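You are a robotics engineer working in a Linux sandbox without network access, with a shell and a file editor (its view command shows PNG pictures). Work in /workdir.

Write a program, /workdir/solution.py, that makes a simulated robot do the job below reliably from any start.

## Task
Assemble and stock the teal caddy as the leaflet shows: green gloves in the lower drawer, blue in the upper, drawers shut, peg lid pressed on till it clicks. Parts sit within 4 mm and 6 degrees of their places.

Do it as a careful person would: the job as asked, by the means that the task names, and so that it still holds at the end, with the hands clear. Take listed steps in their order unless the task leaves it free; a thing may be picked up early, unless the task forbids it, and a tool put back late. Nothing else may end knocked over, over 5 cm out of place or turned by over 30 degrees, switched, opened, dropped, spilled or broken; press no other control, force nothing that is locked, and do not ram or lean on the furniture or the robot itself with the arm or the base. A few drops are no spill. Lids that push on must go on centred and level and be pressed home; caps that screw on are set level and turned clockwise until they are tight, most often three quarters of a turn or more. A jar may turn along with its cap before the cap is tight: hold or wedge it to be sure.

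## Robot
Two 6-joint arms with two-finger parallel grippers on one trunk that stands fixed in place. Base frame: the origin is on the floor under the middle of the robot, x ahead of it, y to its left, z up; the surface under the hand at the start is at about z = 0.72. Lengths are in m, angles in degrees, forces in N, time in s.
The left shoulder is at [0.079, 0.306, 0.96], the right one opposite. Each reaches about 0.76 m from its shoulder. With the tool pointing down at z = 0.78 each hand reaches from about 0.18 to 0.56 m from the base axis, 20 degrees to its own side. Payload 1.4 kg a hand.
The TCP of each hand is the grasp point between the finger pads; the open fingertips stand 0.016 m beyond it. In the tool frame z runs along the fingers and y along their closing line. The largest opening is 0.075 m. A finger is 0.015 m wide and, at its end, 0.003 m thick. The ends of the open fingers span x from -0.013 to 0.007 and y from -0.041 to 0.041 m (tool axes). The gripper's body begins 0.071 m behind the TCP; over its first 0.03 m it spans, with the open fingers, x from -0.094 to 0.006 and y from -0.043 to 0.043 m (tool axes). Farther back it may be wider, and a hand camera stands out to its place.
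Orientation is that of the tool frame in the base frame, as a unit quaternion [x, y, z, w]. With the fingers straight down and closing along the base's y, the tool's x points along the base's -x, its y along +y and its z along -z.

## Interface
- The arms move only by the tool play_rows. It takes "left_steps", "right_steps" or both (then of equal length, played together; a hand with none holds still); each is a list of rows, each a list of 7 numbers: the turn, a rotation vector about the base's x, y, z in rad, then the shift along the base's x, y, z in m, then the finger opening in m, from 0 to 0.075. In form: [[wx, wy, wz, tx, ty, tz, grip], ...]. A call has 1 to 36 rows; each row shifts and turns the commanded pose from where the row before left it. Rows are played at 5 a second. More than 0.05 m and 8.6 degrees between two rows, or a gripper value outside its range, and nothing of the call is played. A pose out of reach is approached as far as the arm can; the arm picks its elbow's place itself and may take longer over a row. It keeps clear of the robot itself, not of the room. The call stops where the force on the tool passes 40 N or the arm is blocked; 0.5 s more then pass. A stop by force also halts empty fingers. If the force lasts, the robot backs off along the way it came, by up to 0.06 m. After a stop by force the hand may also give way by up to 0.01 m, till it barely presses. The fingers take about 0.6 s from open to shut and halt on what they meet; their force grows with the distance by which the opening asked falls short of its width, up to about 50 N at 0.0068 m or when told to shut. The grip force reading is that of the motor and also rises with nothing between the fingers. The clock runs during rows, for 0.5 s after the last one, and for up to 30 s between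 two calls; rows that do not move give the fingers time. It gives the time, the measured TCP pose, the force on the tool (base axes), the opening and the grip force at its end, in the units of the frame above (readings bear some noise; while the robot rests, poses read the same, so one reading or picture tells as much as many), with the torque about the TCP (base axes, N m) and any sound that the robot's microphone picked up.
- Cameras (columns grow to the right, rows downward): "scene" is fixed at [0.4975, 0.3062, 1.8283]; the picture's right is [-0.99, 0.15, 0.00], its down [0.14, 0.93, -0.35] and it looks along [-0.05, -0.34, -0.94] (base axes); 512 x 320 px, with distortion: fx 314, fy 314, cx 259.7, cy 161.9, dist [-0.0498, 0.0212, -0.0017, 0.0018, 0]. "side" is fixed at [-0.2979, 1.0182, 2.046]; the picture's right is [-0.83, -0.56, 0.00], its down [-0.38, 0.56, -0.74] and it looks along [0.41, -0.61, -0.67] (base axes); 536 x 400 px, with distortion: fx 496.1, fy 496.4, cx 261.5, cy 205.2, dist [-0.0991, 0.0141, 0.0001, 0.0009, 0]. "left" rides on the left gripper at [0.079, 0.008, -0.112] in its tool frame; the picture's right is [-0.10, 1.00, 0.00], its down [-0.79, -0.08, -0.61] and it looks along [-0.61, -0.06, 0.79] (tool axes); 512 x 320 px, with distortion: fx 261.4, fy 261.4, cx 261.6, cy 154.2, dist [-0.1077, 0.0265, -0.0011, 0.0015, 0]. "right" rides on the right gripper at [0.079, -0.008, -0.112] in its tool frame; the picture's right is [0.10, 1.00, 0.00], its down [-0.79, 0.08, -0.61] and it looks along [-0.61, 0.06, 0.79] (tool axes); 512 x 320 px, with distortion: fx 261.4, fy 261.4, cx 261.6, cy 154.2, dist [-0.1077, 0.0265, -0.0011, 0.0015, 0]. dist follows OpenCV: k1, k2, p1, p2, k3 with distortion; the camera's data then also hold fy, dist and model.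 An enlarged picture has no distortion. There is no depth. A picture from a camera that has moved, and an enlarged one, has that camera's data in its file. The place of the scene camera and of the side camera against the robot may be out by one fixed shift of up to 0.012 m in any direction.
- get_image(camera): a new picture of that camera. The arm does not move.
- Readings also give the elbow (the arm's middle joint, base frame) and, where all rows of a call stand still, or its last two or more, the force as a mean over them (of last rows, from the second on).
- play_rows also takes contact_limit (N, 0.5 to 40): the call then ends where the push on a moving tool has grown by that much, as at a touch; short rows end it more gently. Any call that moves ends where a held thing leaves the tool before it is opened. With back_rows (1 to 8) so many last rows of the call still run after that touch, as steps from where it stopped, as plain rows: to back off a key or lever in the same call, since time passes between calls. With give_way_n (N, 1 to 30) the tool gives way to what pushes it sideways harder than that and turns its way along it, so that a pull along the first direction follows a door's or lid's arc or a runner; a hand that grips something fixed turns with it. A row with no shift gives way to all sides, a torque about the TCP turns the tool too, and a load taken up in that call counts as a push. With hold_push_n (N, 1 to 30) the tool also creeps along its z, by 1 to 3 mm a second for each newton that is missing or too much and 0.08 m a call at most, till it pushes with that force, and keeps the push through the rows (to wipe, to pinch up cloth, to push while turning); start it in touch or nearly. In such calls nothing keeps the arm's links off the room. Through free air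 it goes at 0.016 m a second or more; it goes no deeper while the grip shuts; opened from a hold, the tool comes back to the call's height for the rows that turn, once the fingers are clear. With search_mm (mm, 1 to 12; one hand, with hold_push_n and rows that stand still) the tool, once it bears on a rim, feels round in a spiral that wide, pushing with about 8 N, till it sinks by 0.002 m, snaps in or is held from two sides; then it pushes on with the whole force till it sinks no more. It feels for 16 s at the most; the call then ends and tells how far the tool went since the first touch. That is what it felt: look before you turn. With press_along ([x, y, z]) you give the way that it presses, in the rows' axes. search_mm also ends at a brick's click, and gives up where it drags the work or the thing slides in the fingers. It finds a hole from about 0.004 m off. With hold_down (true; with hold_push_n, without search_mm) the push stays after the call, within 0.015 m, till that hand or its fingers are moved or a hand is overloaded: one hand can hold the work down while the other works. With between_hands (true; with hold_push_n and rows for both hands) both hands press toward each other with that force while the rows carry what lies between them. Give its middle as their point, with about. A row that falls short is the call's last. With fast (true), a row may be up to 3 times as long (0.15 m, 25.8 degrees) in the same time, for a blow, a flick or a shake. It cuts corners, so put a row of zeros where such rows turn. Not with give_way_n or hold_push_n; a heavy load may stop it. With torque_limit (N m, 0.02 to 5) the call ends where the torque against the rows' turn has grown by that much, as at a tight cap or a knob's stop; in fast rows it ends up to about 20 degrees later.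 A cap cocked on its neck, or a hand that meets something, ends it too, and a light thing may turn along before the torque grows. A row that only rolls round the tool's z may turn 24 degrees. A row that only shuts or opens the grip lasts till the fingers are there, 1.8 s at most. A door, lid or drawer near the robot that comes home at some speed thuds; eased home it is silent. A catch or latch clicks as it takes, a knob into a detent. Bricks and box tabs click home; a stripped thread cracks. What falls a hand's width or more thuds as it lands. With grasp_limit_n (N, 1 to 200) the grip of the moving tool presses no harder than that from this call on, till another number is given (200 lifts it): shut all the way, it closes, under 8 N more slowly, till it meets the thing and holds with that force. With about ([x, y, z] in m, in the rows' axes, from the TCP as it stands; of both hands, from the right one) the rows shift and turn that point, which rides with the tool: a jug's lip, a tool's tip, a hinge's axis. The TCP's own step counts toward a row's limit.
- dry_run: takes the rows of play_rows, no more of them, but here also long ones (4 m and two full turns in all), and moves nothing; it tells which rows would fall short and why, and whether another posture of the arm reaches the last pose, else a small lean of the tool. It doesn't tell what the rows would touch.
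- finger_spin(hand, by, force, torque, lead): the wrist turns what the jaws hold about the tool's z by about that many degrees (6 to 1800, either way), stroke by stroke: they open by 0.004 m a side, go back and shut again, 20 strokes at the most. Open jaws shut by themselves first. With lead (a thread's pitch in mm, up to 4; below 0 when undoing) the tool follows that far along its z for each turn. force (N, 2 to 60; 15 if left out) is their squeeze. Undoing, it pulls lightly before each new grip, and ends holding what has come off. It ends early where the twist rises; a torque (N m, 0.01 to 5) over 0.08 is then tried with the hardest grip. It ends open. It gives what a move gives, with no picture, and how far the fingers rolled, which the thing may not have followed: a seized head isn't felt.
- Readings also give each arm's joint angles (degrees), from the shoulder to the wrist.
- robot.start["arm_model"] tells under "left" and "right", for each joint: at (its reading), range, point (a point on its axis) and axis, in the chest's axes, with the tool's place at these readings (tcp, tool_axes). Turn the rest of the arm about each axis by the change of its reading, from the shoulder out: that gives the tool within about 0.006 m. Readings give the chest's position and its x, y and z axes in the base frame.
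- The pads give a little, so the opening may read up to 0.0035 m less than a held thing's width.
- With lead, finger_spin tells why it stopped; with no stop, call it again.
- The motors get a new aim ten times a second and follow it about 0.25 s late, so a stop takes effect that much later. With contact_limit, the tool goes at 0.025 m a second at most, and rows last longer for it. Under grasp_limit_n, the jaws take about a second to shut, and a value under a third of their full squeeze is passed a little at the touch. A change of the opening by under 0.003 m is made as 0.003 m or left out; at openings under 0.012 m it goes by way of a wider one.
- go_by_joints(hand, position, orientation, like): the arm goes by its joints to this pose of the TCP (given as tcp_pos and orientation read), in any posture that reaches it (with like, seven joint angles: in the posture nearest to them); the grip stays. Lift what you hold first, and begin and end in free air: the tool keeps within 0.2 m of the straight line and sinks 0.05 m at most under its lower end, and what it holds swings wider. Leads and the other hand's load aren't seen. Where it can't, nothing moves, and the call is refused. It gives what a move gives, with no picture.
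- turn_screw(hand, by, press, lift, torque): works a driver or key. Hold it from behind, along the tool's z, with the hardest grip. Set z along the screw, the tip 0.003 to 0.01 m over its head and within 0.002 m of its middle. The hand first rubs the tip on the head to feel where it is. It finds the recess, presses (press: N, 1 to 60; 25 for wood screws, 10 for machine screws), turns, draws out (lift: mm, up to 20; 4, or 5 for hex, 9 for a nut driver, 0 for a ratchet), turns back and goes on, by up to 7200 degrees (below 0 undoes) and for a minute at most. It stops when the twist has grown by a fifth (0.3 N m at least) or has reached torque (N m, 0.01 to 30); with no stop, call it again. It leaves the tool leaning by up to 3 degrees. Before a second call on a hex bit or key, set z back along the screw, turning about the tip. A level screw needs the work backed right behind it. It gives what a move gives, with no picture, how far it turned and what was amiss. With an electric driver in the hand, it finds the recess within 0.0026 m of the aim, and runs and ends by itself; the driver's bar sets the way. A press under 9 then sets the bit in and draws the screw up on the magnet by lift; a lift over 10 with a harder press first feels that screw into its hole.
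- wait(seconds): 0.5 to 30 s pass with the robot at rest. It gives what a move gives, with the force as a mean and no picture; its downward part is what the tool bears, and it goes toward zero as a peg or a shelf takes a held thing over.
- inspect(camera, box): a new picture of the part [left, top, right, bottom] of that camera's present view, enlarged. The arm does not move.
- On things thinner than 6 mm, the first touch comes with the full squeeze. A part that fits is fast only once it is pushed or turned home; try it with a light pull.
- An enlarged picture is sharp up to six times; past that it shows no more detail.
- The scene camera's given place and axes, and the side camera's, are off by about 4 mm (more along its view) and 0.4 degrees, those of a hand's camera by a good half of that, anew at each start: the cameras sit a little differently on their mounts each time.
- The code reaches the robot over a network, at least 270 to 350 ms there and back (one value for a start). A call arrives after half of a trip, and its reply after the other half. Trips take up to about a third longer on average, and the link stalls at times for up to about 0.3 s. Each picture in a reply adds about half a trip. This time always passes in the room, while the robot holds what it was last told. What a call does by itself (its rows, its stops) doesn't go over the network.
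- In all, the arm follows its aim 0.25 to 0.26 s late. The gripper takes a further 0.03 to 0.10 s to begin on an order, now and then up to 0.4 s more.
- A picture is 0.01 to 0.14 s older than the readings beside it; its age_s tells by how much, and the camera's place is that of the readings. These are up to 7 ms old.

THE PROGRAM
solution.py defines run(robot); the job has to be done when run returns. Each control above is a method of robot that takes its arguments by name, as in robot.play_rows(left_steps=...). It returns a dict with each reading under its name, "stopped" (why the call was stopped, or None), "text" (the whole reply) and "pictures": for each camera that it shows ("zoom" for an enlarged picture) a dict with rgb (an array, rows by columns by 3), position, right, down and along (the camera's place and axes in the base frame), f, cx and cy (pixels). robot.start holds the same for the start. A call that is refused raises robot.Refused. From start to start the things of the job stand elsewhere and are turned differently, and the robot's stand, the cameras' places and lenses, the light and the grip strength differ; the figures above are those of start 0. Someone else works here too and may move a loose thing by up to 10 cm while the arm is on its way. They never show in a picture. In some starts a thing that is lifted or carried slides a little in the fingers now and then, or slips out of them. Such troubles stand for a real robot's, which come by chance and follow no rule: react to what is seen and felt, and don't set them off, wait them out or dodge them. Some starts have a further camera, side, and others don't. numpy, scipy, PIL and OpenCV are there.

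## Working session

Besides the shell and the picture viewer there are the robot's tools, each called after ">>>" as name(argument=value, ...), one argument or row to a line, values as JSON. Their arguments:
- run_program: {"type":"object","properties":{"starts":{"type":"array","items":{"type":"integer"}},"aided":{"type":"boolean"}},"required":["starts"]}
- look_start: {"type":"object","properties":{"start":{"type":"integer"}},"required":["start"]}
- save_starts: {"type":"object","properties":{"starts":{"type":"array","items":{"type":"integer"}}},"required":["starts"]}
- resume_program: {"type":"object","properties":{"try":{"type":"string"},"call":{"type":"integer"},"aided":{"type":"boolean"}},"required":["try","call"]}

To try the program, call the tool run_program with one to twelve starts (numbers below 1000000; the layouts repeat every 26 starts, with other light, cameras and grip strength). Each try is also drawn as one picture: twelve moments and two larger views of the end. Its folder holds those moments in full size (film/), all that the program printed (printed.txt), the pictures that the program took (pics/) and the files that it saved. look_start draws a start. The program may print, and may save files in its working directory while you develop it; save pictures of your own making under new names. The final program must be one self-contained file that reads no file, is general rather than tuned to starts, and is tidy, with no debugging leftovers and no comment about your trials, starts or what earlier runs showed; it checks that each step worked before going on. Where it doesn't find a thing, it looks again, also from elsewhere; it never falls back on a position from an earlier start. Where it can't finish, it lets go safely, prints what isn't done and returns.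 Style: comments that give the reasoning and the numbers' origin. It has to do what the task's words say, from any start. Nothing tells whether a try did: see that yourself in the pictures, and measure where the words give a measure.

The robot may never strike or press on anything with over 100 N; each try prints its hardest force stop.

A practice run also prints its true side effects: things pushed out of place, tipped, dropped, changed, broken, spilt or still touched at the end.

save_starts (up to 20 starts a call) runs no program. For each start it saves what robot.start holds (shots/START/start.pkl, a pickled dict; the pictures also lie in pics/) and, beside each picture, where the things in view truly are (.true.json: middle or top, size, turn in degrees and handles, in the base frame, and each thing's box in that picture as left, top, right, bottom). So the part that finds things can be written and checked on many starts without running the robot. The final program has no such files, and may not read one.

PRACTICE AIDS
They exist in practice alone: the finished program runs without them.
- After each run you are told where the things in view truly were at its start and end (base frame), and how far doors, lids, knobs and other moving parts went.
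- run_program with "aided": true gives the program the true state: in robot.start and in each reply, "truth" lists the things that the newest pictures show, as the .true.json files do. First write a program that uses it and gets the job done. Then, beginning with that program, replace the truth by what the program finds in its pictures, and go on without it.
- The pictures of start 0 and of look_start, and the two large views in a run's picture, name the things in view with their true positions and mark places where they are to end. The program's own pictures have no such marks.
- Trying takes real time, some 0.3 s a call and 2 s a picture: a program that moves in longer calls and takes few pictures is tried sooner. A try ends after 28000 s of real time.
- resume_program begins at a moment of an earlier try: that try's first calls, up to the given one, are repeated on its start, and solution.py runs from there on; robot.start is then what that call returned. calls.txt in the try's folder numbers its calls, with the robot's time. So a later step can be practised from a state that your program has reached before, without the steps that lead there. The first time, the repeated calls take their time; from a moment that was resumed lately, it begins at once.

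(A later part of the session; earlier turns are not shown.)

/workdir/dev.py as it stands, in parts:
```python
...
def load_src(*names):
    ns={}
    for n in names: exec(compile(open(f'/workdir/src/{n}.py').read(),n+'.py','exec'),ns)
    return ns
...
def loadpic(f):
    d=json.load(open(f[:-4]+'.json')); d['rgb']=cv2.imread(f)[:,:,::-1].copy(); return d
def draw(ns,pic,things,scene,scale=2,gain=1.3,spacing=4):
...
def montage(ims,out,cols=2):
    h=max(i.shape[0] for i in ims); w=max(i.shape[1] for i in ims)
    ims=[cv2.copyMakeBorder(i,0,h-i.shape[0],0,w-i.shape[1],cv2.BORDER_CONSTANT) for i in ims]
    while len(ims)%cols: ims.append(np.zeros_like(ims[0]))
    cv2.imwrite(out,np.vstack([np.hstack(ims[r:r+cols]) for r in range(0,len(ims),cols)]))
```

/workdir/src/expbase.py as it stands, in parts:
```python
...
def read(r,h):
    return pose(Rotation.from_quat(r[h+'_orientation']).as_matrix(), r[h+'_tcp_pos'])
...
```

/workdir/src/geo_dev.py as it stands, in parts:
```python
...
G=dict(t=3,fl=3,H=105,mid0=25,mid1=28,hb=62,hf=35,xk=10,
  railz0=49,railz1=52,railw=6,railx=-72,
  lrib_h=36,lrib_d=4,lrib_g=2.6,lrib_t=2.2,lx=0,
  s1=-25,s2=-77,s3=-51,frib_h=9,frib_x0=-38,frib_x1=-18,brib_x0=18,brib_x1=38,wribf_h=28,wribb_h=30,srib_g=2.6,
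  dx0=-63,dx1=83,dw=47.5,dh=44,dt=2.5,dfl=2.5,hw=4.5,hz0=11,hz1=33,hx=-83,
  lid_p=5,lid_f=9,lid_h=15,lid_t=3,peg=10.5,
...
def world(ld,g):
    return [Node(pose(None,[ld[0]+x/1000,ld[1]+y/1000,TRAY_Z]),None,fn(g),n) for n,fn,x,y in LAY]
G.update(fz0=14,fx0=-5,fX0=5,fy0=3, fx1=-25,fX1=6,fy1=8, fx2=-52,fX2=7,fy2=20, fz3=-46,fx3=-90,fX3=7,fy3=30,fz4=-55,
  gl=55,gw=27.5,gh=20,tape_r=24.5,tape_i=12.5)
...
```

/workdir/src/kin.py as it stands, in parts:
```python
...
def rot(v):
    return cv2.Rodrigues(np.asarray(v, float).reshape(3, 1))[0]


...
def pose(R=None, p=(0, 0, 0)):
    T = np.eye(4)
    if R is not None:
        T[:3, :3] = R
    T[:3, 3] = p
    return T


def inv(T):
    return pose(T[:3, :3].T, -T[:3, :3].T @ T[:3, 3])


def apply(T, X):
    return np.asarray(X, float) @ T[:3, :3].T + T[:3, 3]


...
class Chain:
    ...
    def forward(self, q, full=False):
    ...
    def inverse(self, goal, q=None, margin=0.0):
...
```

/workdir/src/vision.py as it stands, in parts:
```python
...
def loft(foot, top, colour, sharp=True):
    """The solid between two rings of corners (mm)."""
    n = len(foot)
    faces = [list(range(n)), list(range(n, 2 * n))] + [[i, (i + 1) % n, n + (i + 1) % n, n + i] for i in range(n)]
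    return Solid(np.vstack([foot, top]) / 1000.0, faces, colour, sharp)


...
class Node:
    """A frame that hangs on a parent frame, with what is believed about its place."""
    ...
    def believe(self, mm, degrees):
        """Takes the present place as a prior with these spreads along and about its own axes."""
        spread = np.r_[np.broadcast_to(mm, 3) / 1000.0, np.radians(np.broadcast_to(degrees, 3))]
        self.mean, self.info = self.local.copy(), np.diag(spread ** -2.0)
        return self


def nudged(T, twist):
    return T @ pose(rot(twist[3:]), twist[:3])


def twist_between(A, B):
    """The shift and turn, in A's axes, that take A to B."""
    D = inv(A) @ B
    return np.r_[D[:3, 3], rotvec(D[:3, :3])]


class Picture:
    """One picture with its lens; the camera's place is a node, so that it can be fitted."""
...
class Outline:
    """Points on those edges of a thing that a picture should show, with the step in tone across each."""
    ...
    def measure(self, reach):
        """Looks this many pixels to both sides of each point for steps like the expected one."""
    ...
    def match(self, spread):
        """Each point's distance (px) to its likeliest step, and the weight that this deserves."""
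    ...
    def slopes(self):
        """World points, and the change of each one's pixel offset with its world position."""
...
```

View /workdir/v/a.png

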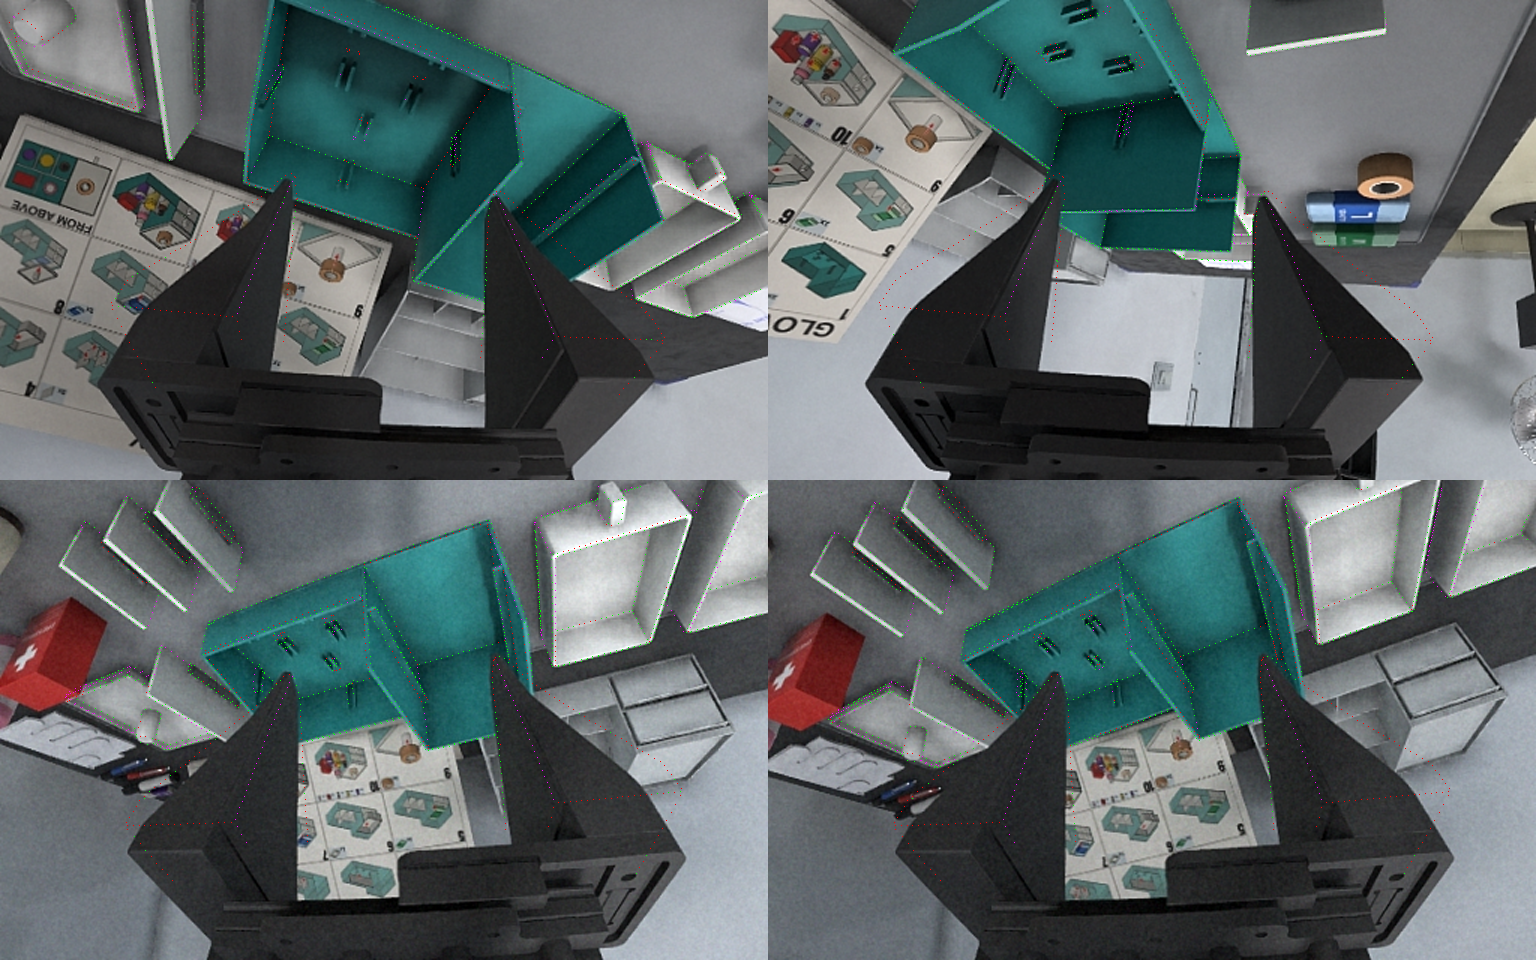

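```bash
cd /workdir; python3 - <<'E'
s=open('src/geo_dev.py').read()
s=s[:s.index('G.update(')]
s+='''G.update(fz0=14,fx0=-4,fX0=4,fy0=3,fi0=0, fx1=-20,fX1=5,fy1=6,fi1=0, fx2=-45,fX2=6,fy2=12,fi2=0.5, fz3=-55,fx3=-90,fX3=8,fy3=20,fi3=2,fz4=-67)
def fingers(g,op):
    rings=[(g['fz0'],g['fx0'],g['fX0'],g['fi0'],g['fy0']),(-5,g['fx1'],g['fX1'],g['fi1'],g['fy1']),(-30,g['fx2'],g['fX2'],g['fi2'],g['fy2']),(g['fz3'],g['fx3'],g['fX3'],g['fi3'],g['fy3']),(g['fz4'],g['fx3'],g['fX3'],g['fi3'],g['fy3'])]
    S=[]; h=op*500
    for sg in (-1,1):
        R=[[(x0,sg*(h+i),z),(x1,sg*(h+i),z),(x1,sg*(h+y),z),(x0,sg*(h+y),z)] for z,x0,x1,i,y in rings]
        S+=[loft(a,b,BLACK) for a,b in zip(R,R[1:])]
    S.append(box(-92,6,-48,48,-88,-67,BLACK,False))
    return S
'''
open('src/geo_dev.py','w').write(s)
E
cat > /tmp/ba.py <<'E'
import sys; sys.path.insert(0,'/workdir')
from dev import *
ns=load_src('kin','vision','geo_dev'); globals().update(ns)
out=pickle.load(open('/workdir/views9.pkl','rb'))
views=[]; mounts={}
for l in out:
    if 'zoom' in l or len(views)%1==0:
        key=(l['run'],l['hand'])
        hand=Node(l['fit']).believe(15,5); hand.op=l['op']
        cam=Node(l['mount'],hand)
        views.append(dict(hand=hand,cam=cam,pics=[Picture(l['pic'],cam)],key=key,l=l,wt=1.0))
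M6={h:[l['mount'] for l in out if l['hand']==h][0] for h in ('left','right')}
for files,T in pickle.load(open('/tmp/views.pkl','rb'))[4:]:
    if '038' in files[0]: continue
    h='left' if 'left' in files[0] else 'right'
    hand=Node(T@inv(M6[h])).believe(15,5); hand.op=.075; cam=Node(M6[h],hand)
    views.append(dict(hand=hand,cam=cam,pics=[Picture(loadpic(f),cam) for f in files],key=('6',h),wt=3.0))
keys=[k for k in G if not k.startswith('f') or k.startswith(('fl','frib'))]
G0=dict(G)
def pts(solids,src):
    P=np.empty((len(src),3))
    for k in np.unique(src[:,0]).astype(int):
        m=src[:,0]==k; s=solids[k]; e=s.corners[s.edges[src[m,1].astype(int)]]; P[m]=e[:,0]+src[m,2:3]*(e[:,1]-e[:,0])
    return P
for it,reach in enumerate((8,8,8,6,6,5,4,3,3,3)):
    W=world((.57,-.21),G); D={}
    for k in keys:
        g=dict(G); g[k]+=0.1; W2=world((.57,-.21),g)
        D[k]={w.name:w2.solids for w,w2 in zip(W,W2) if any(np.abs(a.corners-b.corners).max()>0 for a,b in zip(w.solids,w2.solids))}
    Hg=np.eye(len(keys))/10**2; bg=np.array([(G0[k]-G[k])/10**2 for k in keys]); store=[]; tot=[]
    for v in views:
        v['hand'].solids=fingers(G,v['hand'].op); scene=W+[v['hand']]
        Hc=v['hand'].info.copy(); bc=np.zeros(6); Hx=np.zeros((6,len(keys)))
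        for p in v['pics']:
            for t in W:
                o=Outline(p,t,scene,5)
                if len(o.points)<3: continue
                z=min(2,p.f[0]/261)
                o.measure(int(reach*z)); gap,w=o.match(reach*.5*z); X,g=o.slopes(); T=v['hand'].world(); w=w*v['wt']/max(1.5,reach*.5)**2
                tot.append(np.c_[gap,w])
                Jc=-np.c_[g@T[:3,:3],np.cross(X-T[:3,3],g)@T[:3,:3]]
                Jg=np.zeros((len(X),len(keys)))
                for i,k in enumerate(keys):
                    if t.name in D[k]: Jg[:,i]=((pts(D[k][t.name],o.source)-o.points)*g).sum(1)/0.1
                Hc+=Jc.T@(Jc*w[:,None]); bc+=Jc.T@(w*gap); Hx+=Jc.T@(Jg*w[:,None]); Hg+=Jg.T@(Jg*w[:,None]); bg+=Jg.T@(w*gap)
        Hi=np.linalg.inv(Hc); Hg-=Hx.T@Hi@Hx; bg-=Hx.T@Hi@bc; store.append((Hi,bc,Hx))
    dg=np.linalg.solve(Hg,bg)*(1.5 if it<8 else 1)
    for k,d in zip(keys,dg): G[k]+=d
    for v,(Hi,bc,Hx) in zip(views,store): v['hand'].local=nudged(v['hand'].local,Hi@(bc-Hx@dg))
    tot=np.vstack(tot); print(it,np.sqrt((tot[:,0]**2*tot[:,1]).sum()/tot[:,1].sum()),np.abs(dg).max())
print({k:round(float(G[k]),1) for k in keys})
pickle.dump(G,open('/workdir/G.pkl','wb'))
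W=world((.57,-.21),G)
zs=[(v,p) for v in views if v['key'][0]=='6' for p in v['pics'][1:]]
montage([draw(ns,p,W,W+[v['hand']],1.5) for v,p in [zs[i] for i in (2,3,5,7,13,16)]],'/workdir/v/a.png',2)
E
time python3 /tmp/ba.py
```

```text
0 1.2933840909421952 8.233370795276059
1 1.0771827452103238 4.59738265297614
2 1.0347031006639695 2.2374132234256194
3 0.8847836319414433 1.780103928221751
4 0.8686168021410363 2.011198643883205
5 0.78165497096063 1.778325446319267
6 0.6866721772191087 0.9832030380064647
7 0.5803640625143084 0.17820633854987933
8 0.5659408616328617 0.10272760198086703
9 0.5600500529258597 0.05098633514280561
{'t': 3.0, 'fl': 3.0, 'H': 104.2, 'mid0': 24.8, 'mid1': 27.9, 'hb': 61.5, 'hf': 39.2, 'xk': 10.5, 'railz0': 52.7, 'railz1': 52.5, 'railw': 7.4, 'railx': -74.8, 'lrib_h': 37.7, 'lrib_d': 3.6, 'lrib_g': 2.6, 'lrib_t': 2.7, 'lx': 0.0, 's1': -24.9, 's2': -77.0, 's3': -51.0, 'frib_h': 11.5, 'frib_x0': -29.6, 'frib_x1': -8.2, 'brib_x0': 8.6, 'brib_x1': 29.9, 'wribf_h': 30.8, 'wribb_h': 37.0, 'srib_g': 2.5, 'dx0': -62.7, 'dx1': 83.7, 'dw': 47.4, 'dh': 42.5, 'dt': 2.7, 'dfl': 3.1, 'hw': 4.7, 'hz0': 12.3, 'hz1': 34.0, 'hx': -82.9, 'lid_p': 8.1, 'lid_f': 7.5, 'lid_h': 17.1, 'lid_t': 2.7, 'peg': 10.9, 'ldt': 2.0, 'sdt': 2.0, 'hold_t': 6.3, 'hold_g': 6.4, 'hold_h': 13.5, 'hold_l': 19.7, 'holdL': 39.4}
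real	1m15.836s
user	2m15.571s
sys	0m1.105s
```

View /workdir/v/a.png

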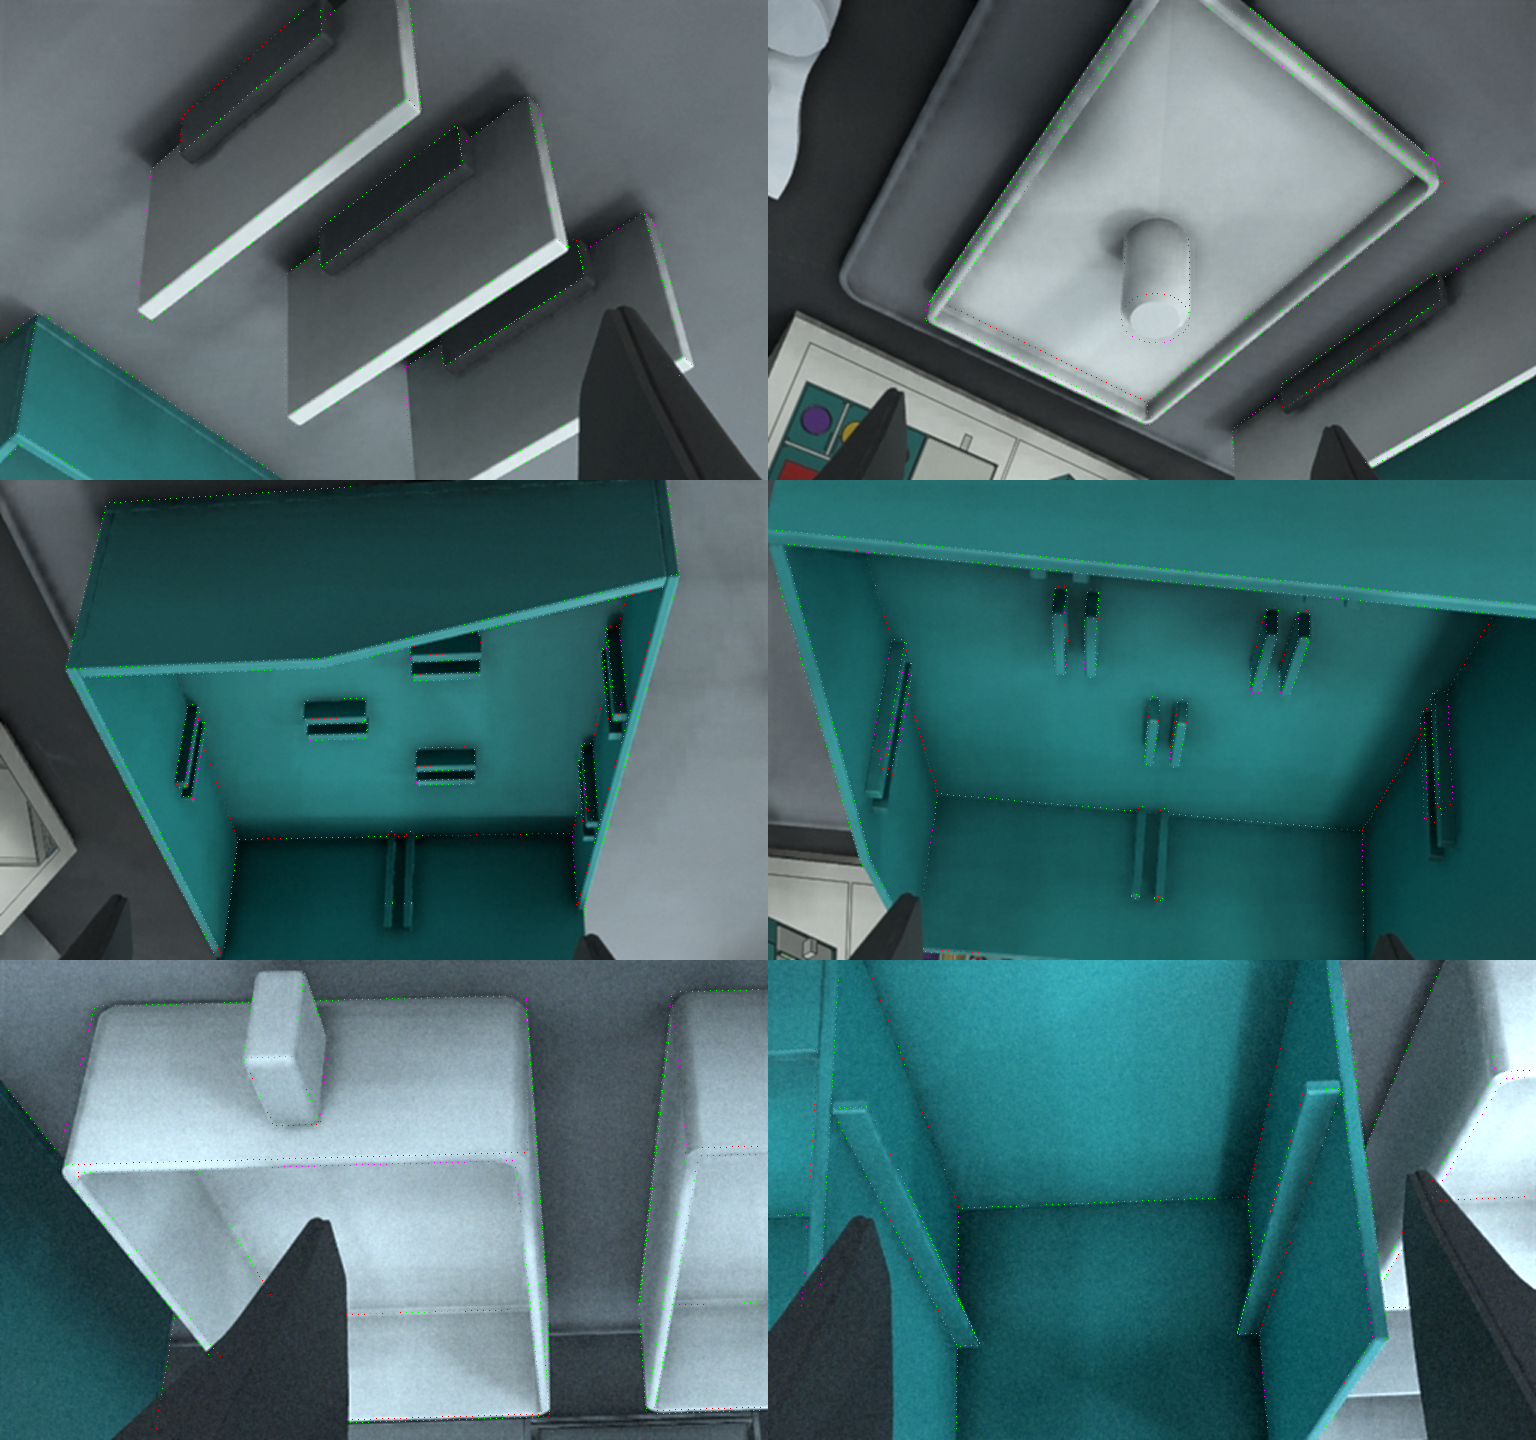

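```bash
cd /workdir; python3 - <<'E'
s=open('src/geo_dev.py').read()
s+='''G.update(H=104.5,hb=61.7,hf=39.5,xk=10.5,railz0=49.5,railz1=52.6,railw=7.5,railx=-75,lrib_h=47,lrib_d=3.7,lrib_g=2.5,lrib_t=2.8,frib_h=11.6,frib_x0=-29.7,frib_x1=-8.3,brib_x0=8.3,brib_x1=29.7,wribf_h=31,wribb_h=37.5,srib_g=2.5,
 dx0=-63,dx1=83.5,dh=43,dt=2.8,dfl=3,hw=4.8,hz0=12,hz1=34,lid_p=5,lid_f=8,lid_h=17,peg=11,hold_t=6.3,hold_g=2.5,hold_h=13.5)
'''
open('src/geo_dev.py','w').write(s)
s=open('/tmp/ba.py').read()
s=s.replace("(8,8,8,6,6,5,4,3,3,3)","(5,4,4,3,3,3)").replace("1.5 if it<8 else 1","1.3 if it<4 else 1")
s=s[:s.index('W=world((.57,-.21),G)\nzs')]+'''
for v in views:
    if 'l' in v: v['l']['fit']=v['hand'].local
pickle.dump(out,open('/workdir/views9.pkl','wb'))
'''
open('/tmp/ba.py','w').write(s)
E
python3 /tmp/ba.py | tail -1
cat > /tmp/fing.py <<'E'
import sys; sys.path.insert(0,'/workdir')
from dev import *
ns=load_src('kin','vision','geo_dev'); globals().update(ns)
out=pickle.load(open('/workdir/views9.pkl','rb'))
def pts(solids,src):
    P=np.empty((len(src),3))
    for k in np.unique(src[:,0]).astype(int):
        m=src[:,0]==k; s=solids[k]; e=s.corners[s.edges[src[m,1].astype(int)]]; P[m]=e[:,0]+src[m,2:3]*(e[:,1]-e[:,0])
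    return P
groups={}
for l in out: groups.setdefault((l['run'],l['hand']),[]).append(l)
views=[]
UP=pose(None,[0,0,2])
for key,L in groups.items():
    cam=Node(L[0]['mount'],Node(UP)).believe(1.2,.2)
    use=L[5:26:4]+[l for l in L if l['op']<.05]*3
    views.append(dict(cam=cam,items=[(Picture(l['pic'],cam),l['op']) for l in use],key=key))
for l in out:
    if 'zoom' in l:
        other=[k for k in groups[(l['run'],'right')] if np.allclose(k['T'],l['other'])][0]
        cam=Node(inv(other['fit'])@l['fit']@l['mount'],Node(UP)).believe(3,.5)
        views.append(dict(cam=cam,items=[(Picture(l['zoom'],cam),l['oop'])]*2,key='z'))
keys=[k for k in G if k.startswith('f') and not k.startswith(('fl','frib'))]; G0=dict(G)
for it,reach in enumerate((14,12,10,8,8,6,6,4,4,3,3)):
    Hg=np.eye(len(keys))/3**2; bg=np.array([(G0[k]-G[k])/3**2 for k in keys]); store=[]; tot=[]
    for v in views:
        c=v['cam']; Hc=c.info.copy(); bc=c.info@twist_between(c.local,c.mean); Hx=np.zeros((6,len(keys)))
        for p,op in v['items']:
            t=Node(UP,None,fingers(G,op)); o=Outline(p,t,[t],4); o.measure(reach); gap,w=o.match(reach*.5); w=w*o.signed/max(1.5,reach*.5)**2
            X,g=o.slopes(); T=c.world(); Jc=-np.c_[g@T[:3,:3],np.cross(X-T[:3,3],g)@T[:3,:3]]; Jg=np.zeros((len(X),len(keys))); tot.append(np.c_[gap,w])
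            for i,k in enumerate(keys):
                g2=dict(G); g2[k]+=.1; Jg[:,i]=((pts(fingers(g2,op),o.source)-o.points)*g).sum(1)/.1
            Hc+=Jc.T@(Jc*w[:,None]); bc+=Jc.T@(w*gap); Hx+=Jc.T@(Jg*w[:,None]); Hg+=Jg.T@(Jg*w[:,None]); bg+=Jg.T@(w*gap)
        Hi=np.linalg.inv(Hc); Hg-=Hx.T@Hi@Hx; bg-=Hx.T@Hi@bc; store.append((Hi,bc,Hx))
    dg=np.linalg.solve(Hg,bg)
    for k,d in zip(keys,dg): G[k]+=d
    for v,(Hi,bc,Hx) in zip(views,store): v['cam'].local=nudged(v['cam'].local,Hi@(bc-Hx@dg))
tot=np.vstack(tot); print(it,np.sqrt((tot[:,0]**2*tot[:,1]).sum()/tot[:,1].sum()),np.abs(dg).max())
print({k:round(float(G[k]),1) for k in keys})
for v in views[:4]: c=v['cam']; print(v['key'],c.local[:3,3]*1000,c.mean[:3,3]*1000,np.degrees(twist_between(c.mean,c.local)[3:]))
ims=[]
for v,i in ((views[0],0),(views[0],-1),(views[4],0),(views[6],0)):
    p,op=v['items'][i]; t=Node(UP,None,fingers(G,op)); ims.append(draw(ns,p,[t],[t],1.5,1.8,3))
montage(ims,'/workdir/v/a.png',2)
E
python3 /tmp/fing.py
```

```text
{'t': 3.0, 'fl': 2.9, 'H': 104.2, 'mid0': 24.7, 'mid1': 27.9, 'hb': 61.5, 'hf': 39.2, 'xk': 10.5, 'railz0': 52.5, 'railz1': 52.7, 'railw': 7.4, 'railx': -75.3, 'lrib_h': 48.6, 'lrib_d': 3.6, 'lrib_g': 2.5, 'lrib_t': 2.7, 'lx': -0.2, 's1': -24.9, 's2': -77.0, 's3': -50.9, 'frib_h': 11.5, 'frib_x0': -29.8, 'frib_x1': -8.2, 'brib_x0': 8.5, 'brib_x1': 29.9, 'wribf_h': 30.8, 'wribb_h': 37.0, 'srib_g': 2.6, 'dx0': -62.9, 'dx1': 83.8, 'dw': 47.4, 'dh': 42.3, 'dt': 2.8, 'dfl': 3.0, 'hw': 4.7, 'hz0': 12.2, 'hz1': 34.0, 'hx': -82.9, 'lid_p': 8.2, 'lid_f': 7.6, 'lid_h': 17.2, 'lid_t': 2.8, 'peg': 10.8, 'ldt': 2.0, 'sdt': 1.9, 'hold_t': 6.4, 'hold_g': 1.6, 'hold_h': 13.4, 'hold_l': 19.9, 'holdL': 39.3}
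10 0.5033809798610758 0.5538933213874397
{'fz0': 9.5, 'fx0': -5.6, 'fX0': 4.9, 'fy0': 3.3, 'fi0': 0.1, 'fx1': -18.7, 'fX1': 4.3, 'fy1': 5.2, 'fi1': -0.0, 'fx2': -40.9, 'fX2': 5.7, 'fy2': 12.2, 'fi2': 1.5, 'fz3': -58.2, 'fx3': -85.0, 'fX3': 5.3, 'fy3': 24.6, 'fi3': 5.0, 'fz4': -68.5}
('009_start14', 'right') [  80.74   -8.03 -115.63] [  78.84   -8.49 -112.11] [-0.04  0.28  0.12]
('009_start14', 'left') [  79.67    9.57 -116.34] [  79.62    7.87 -110.96] [-0.34 -0.21 -0.15]
('009_start21', 'right') [  75.4    -6.31 -111.96] [  80.43   -8.3  -112.51] [-0.21  0.58 -0.11]
('009_start21', 'left') [  80.36   10.25 -117.76] [  80.39    7.13 -110.8 ] [-0.17  0.01 -0.23]
```

View /workdir/v/a.png

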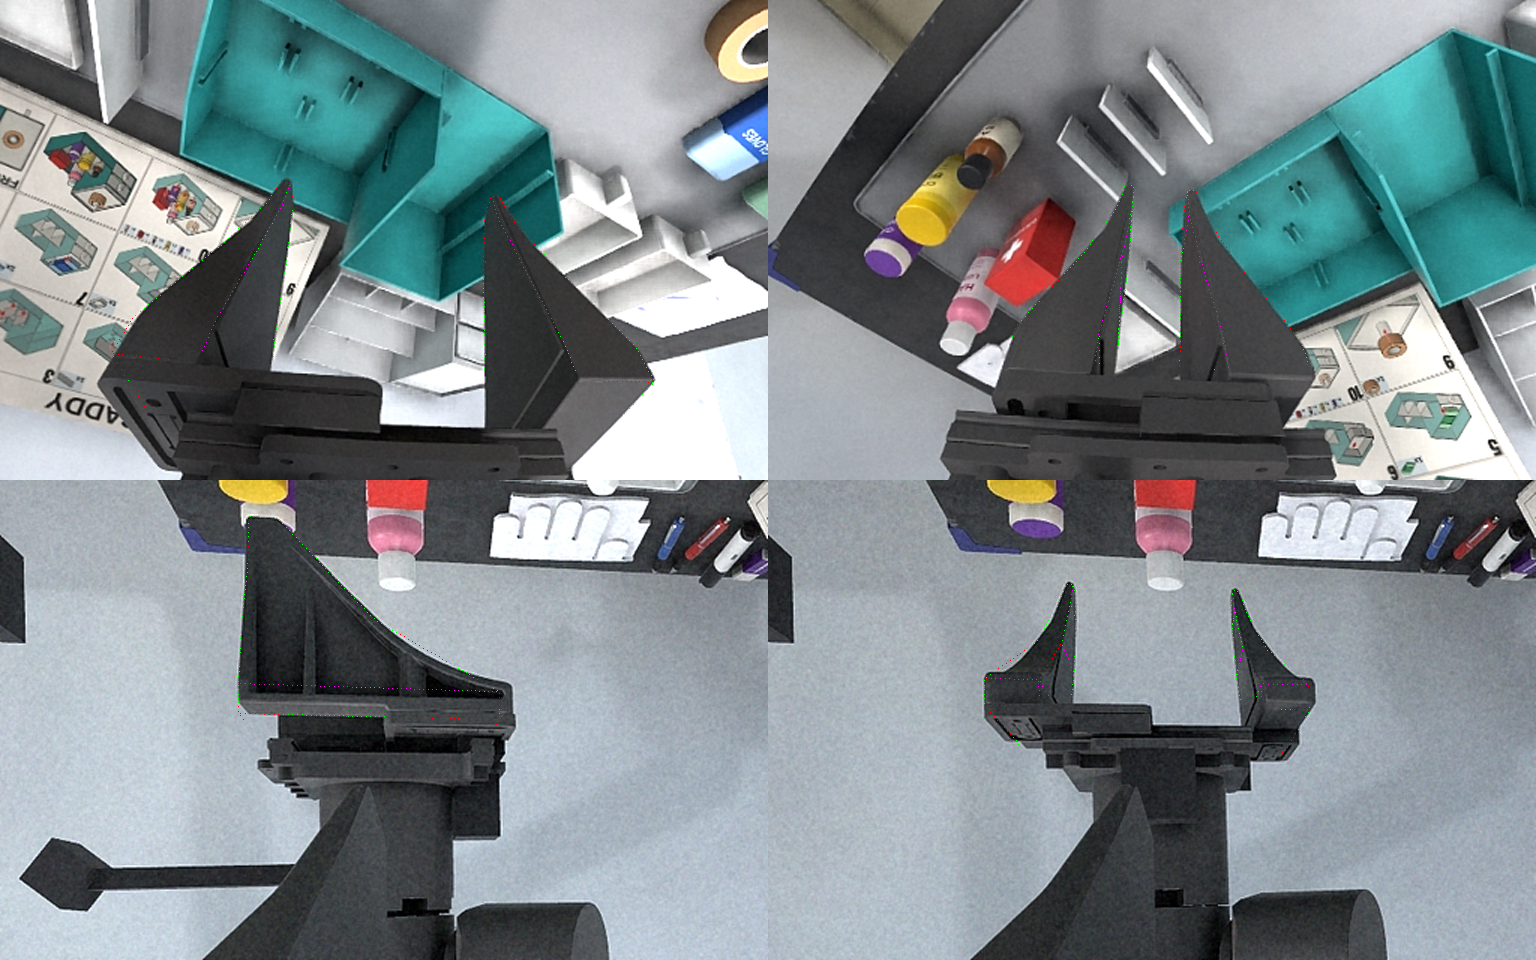

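```bash
cd /workdir
cat > /tmp/cal.py <<'E'
import sys; sys.path.insert(0,'/workdir')
from dev import *
ns=load_src('kin','vision','geo_dev'); globals().update(ns)
out=pickle.load(open('/workdir/views9.pkl','rb'))
d=pickle.load(open('/workdir/shots/0/start.pkl','rb'))
C={h:Chain(d['arm_model'][h],pose(None,[0,0,.96])) for h in ('left','right')}
groups={}
for l in out: groups.setdefault((l['run'],l['hand']),[]).append(l)
def grav(c,q):
    T,J,P,A=c.forward(q,True)
    tool=apply(T,[-.04,0,-.11])
    coms=[(1,(P[1]+P[2])/2,1.3),(2,(P[2]+P[3])/2,1.0),(3,(P[3]+P[4])/2,.45),(4,P[5],.35),(5,tool,.7)]
    return np.array([sum(m*np.cross(x-P[i],[0,0,-9.81])@A[i] for k,x,m in coms if k>=i) for i in range(6)])
for key,L in groups.items():
    c=C[key[1]]; rows=[]; prev=None
    for l in L:
        q,e=c.inverse(l['read'],np.radians(np.array(l['q'])[Chain.USED])); l['qq']=q; l['dq']=np.zeros(6) if prev is None else q-prev; prev=q; l['tau']=grav(c,q)
    for name in ('b','b+m','b+m+g','b+m+g+sgn','b+m+g+dir','b+m+g+base','b+m+g+sgn+dir+base'):
        x=None
        def model(l,x):
            q=l['qq']+x[:6]
            if 'g' in name.split('+'): q=q+x[12:18]*l['tau']
            if 'sgn' in name: q=q+x[18:24]*np.tanh(l['tau']/np.array([1,.5,.5,.15,.1,.05]))
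            if 'dir' in name: q=q+x[24:30]*np.tanh(l['dq']/.02)
            T=c.forward(q)
            if 'm' in name: T=nudged(T,x[6:12])
            if 'base' in name: T=pose(rot(x[33:36]),x[30:33])@T
            return T
        U=[l for l in L if np.sqrt(np.diag(l['cov'])[:3].max())<.0016 and 'zoom' not in l]
        pr=np.r_[[.1]*6,[.004]*3,[.006]*3,[.02]*6,[.02]*12,[.005]*3,[.01]*3]
        def res(x): return np.concatenate([twist_between(model(l,x),l['fit'])/np.r_[[.001]*3,[.003]*3] for l in U]+[x/pr])
        from scipy.optimize import least_squares
        x=least_squares(res,np.zeros(36),x_scale=pr).x
        E=np.array([twist_between(model(l,x),l['fit']) for l in U])
        print(key,len(U),name,'rms mm',E[:,:3].std(0)*1000,'deg',np.degrees(E[:,3:].std(0)))
        if name in('b+m+g','b+m+g+sgn+dir+base'): print('    b',np.degrees(x[:6]),'m',x[6:9]*1000,np.degrees(x[9:12]),'g',np.degrees(x[12:18]),'sgn',np.degrees(x[18:24]),'dir',np.degrees(x[24:30]),x[30:33]*1000,np.degrees(x[33:]))
print(np.array([l['tau'] for l in L[:8]]))
E
python3 /tmp/cal.py
```

```text
('009_start14', 'right') 31 b rms mm [0.47 0.87 0.78] deg [0.13 0.11 0.19]
('009_start14', 'right') 31 b+m rms mm [0.56 0.73 0.65] deg [0.13 0.11 0.18]
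('009_start14', 'right') 31 b+m+g rms mm [0.51 0.68 0.58] deg [0.11 0.11 0.18]
    b [ 0.27  0.48 -1.84  0.39  0.95 -0.75] m [1.04 0.75 0.24] [-0.    0.07 -0.01] g [ 0.    0.01  0.3   0.04 -0.46 -0.26] sgn [0. 0. 0. 0. 0. 0.] dir [0. 0. 0. 0. 0. 0.] [0. 0. 0.] [0. 0. 0.]
('009_start14', 'right') 31 b+m+g+sgn rms mm [0.51 0.68 0.59] deg [0.11 0.11 0.16]
('009_start14', 'right') 31 b+m+g+dir rms mm [0.41 0.6  0.56] deg [0.1  0.11 0.16]
('009_start14', 'right') 31 b+m+g+base rms mm [0.41 0.64 0.41] deg [0.1  0.1  0.11]
('009_start14', 'right') 31 b+m+g+sgn+dir+base rms mm [0.33 0.54 0.39] deg [0.09 0.09 0.09]
    b [-0.1   0.32 -0.55 -0.02  0.49 -0.69] m [ 1.66  0.61 -0.02] [-0.07  0.01 -0.01] g [ 0.    0.03  0.13 -0.1  -0.12 -0.02] sgn [-0.    0.01 -0.02  0.24  0.04 -0.43] dir [-0.08 -0.05 -0.04 -0.03 -0.   -0.01] [ 5.14 -6.46 -1.52] [-0.42 -0.34  0.26]
('009_start14', 'left') 26 b rms mm [1.13 1.03 0.71] deg [0.16 0.15 0.13]
('009_start14', 'left') 26 b+m rms mm [0.82 0.94 0.85] deg [0.15 0.13 0.12]
('009_start14', 'left') 26 b+m+g rms mm [0.84 0.89 0.83] deg [0.16 0.11 0.12]
    b [-0.48  0.6  -1.29  1.14  0.35  1.72] m [-1.22  0.99  0.26] [ 0.03 -0.04 -0.01] g [ 0.   -0.    0.15  0.25 -0.55  0.  ] sgn [0. 0. 0. 0. 0. 0.] dir [0. 0. 0. 0. 0. 0.] [0. 0. 0.] [0. 0. 0.]
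('009_start14', 'left') 26 b+m+g+sgn rms mm [0.84 0.89 0.83] deg [0.16 0.11 0.12]
('009_start14', 'left') 26 b+m+g+dir rms mm [0.78 0.65 0.81] deg [0.13 0.11 0.11]
('009_start14', 'left') 26 b+m+g+base rms mm [0.62 0.8  0.49] deg [0.12 0.08 0.11]
('009_start14', 'left') 26 b+m+g+sgn+dir+base rms mm [0.53 0.58 0.45] deg [0.11 0.09 0.09]
    b [-0.79  0.58 -1.23  0.92 -0.04  2.14] m [-0.49  0.73  0.55] [-0.02 -0.13 -0.01] g [ 0.    0.01  0.22  0.2  -0.06  0.  ] sgn [ 0.    0.02 -0.05  0.19  0.09  0.1 ] dir [-0.09 -0.    0.02  0.04  0.02 -0.  ] [10.02  5.98 -1.22] [ 0.19 -0.58 -0.59]
('009_start21', 'right') 31 b rms mm [4.05 3.24 2.25] deg [0.24 0.52 0.15]
('009_start21', 'right') 31 b+m rms mm [2.8  1.91 2.13] deg [0.26 0.52 0.15]
('009_start21', 'right') 31 b+m+g rms mm [2.66 1.63 2.19] deg [0.25 0.52 0.15]
    b [-0.24  3.6  -1.26  4.37  1.46 -0.5 ] m [-6.07  3.27  3.88] [-0.35  0.09 -0.02] g [-0.   -0.01 -0.59  0.98 -1.09 -0.2 ] sgn [0. 0. 0. 0. 0. 0.] dir [0. 0. 0. 0. 0. 0.] [0. 0. 0.] [0. 0. 0.]
('009_start21', 'right') 31 b+m+g+sgn rms mm [2.71 1.63 2.19] deg [0.25 0.51 0.14]
('009_start21', 'right') 31 b+m+g+dir rms mm [2.53 1.65 2.19] deg [0.26 0.51 0.14]
('009_start21', 'right') 31 b+m+g+base rms mm [1.89 0.8  1.99] deg [0.19 0.43 0.13]
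('009_start21', 'right') 31 b+m+g+sgn+dir+base rms mm [1.85 0.74 2.01] deg [0.2  0.43 0.1 ]
    b [-0.08 -2.28  5.2   4.94  1.17  0.23] m [-3.53  4.06  2.03] [-0.22 -0.15 -0.02] g [-0.    0.18 -1.33  1.1  -0.35 -0.02] sgn [ 0.   -0.09  0.21  0.46  0.05 -0.44] dir [-0.08 -0.05 -0.09  0.01 -0.03 -0.01] [  9.18  -9.03 -17.21] [-0.59  0.31  0.51]
('009_start21', 'left') 26 b rms mm [1.61 1.01 0.52] deg [0.14 0.07 0.11]
('009_start21', 'left') 26 b+m rms mm [0.73 0.9  0.73] deg [0.11 0.08 0.11]
('009_start21', 'left') 26 b+m+g rms mm [0.72 0.89 0.71] deg [0.11 0.09 0.11]
    b [-0.75  0.74 -1.84  0.93 -1.28 -3.97] m [-0.81  2.24 -2.7 ] [-0.11  0.19  0.  ] g [0.   0.   0.22 0.06 0.19 0.01] sgn [0. 0. 0. 0. 0. 0.] dir [0. 0. 0. 0. 0. 0.] [0. 0. 0.] [0. 0. 0.]
('009_start21', 'left') 26 b+m+g+sgn rms mm [0.72 0.9  0.71] deg [0.11 0.08 0.11]
('009_start21', 'left') 26 b+m+g+dir rms mm [0.55 0.67 0.69] deg [0.09 0.09 0.1 ]
('009_start21', 'left') 26 b+m+g+base rms mm [0.62 0.67 0.46] deg [0.09 0.07 0.11]
('009_start21', 'left') 26 b+m+g+sgn+dir+base rms mm [0.43 0.47 0.44] deg [0.08 0.07 0.09]
    b [-0.98  0.07 -0.84  0.56 -1.57 -3.82] m [ 0.86  2.2  -1.21] [-0.1   0.03  0.  ] g [0.   0.03 0.16 0.13 0.13 0.01] sgn [ 0.    0.   -0.03  0.26  0.14  0.11] dir [-0.09  0.    0.02  0.02 -0.02 -0.  ] [5.15 4.16 0.06] [ 0.28 -0.22 -0.29]
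[[ 0.    7.92  5.49  0.79 -0.06  0.  ]
 [ 0.    9.66  5.61  0.77  0.07 -0.  ]
 [ 0.   12.16  5.51  0.62 -0.05  0.  ]
 [ 0.    8.98  5.44  0.57 -0.08  0.  ]
 [ 0.    9.58  5.44  0.51 -0.1   0.  ]
 [ 0.   10.77  5.55  0.65  0.11  0.  ]
 [ 0.   12.37  5.33  0.53  0.11 -0.  ]
 [ 0.   11.77  5.28  0.48 -0.   -0.  ]]
```

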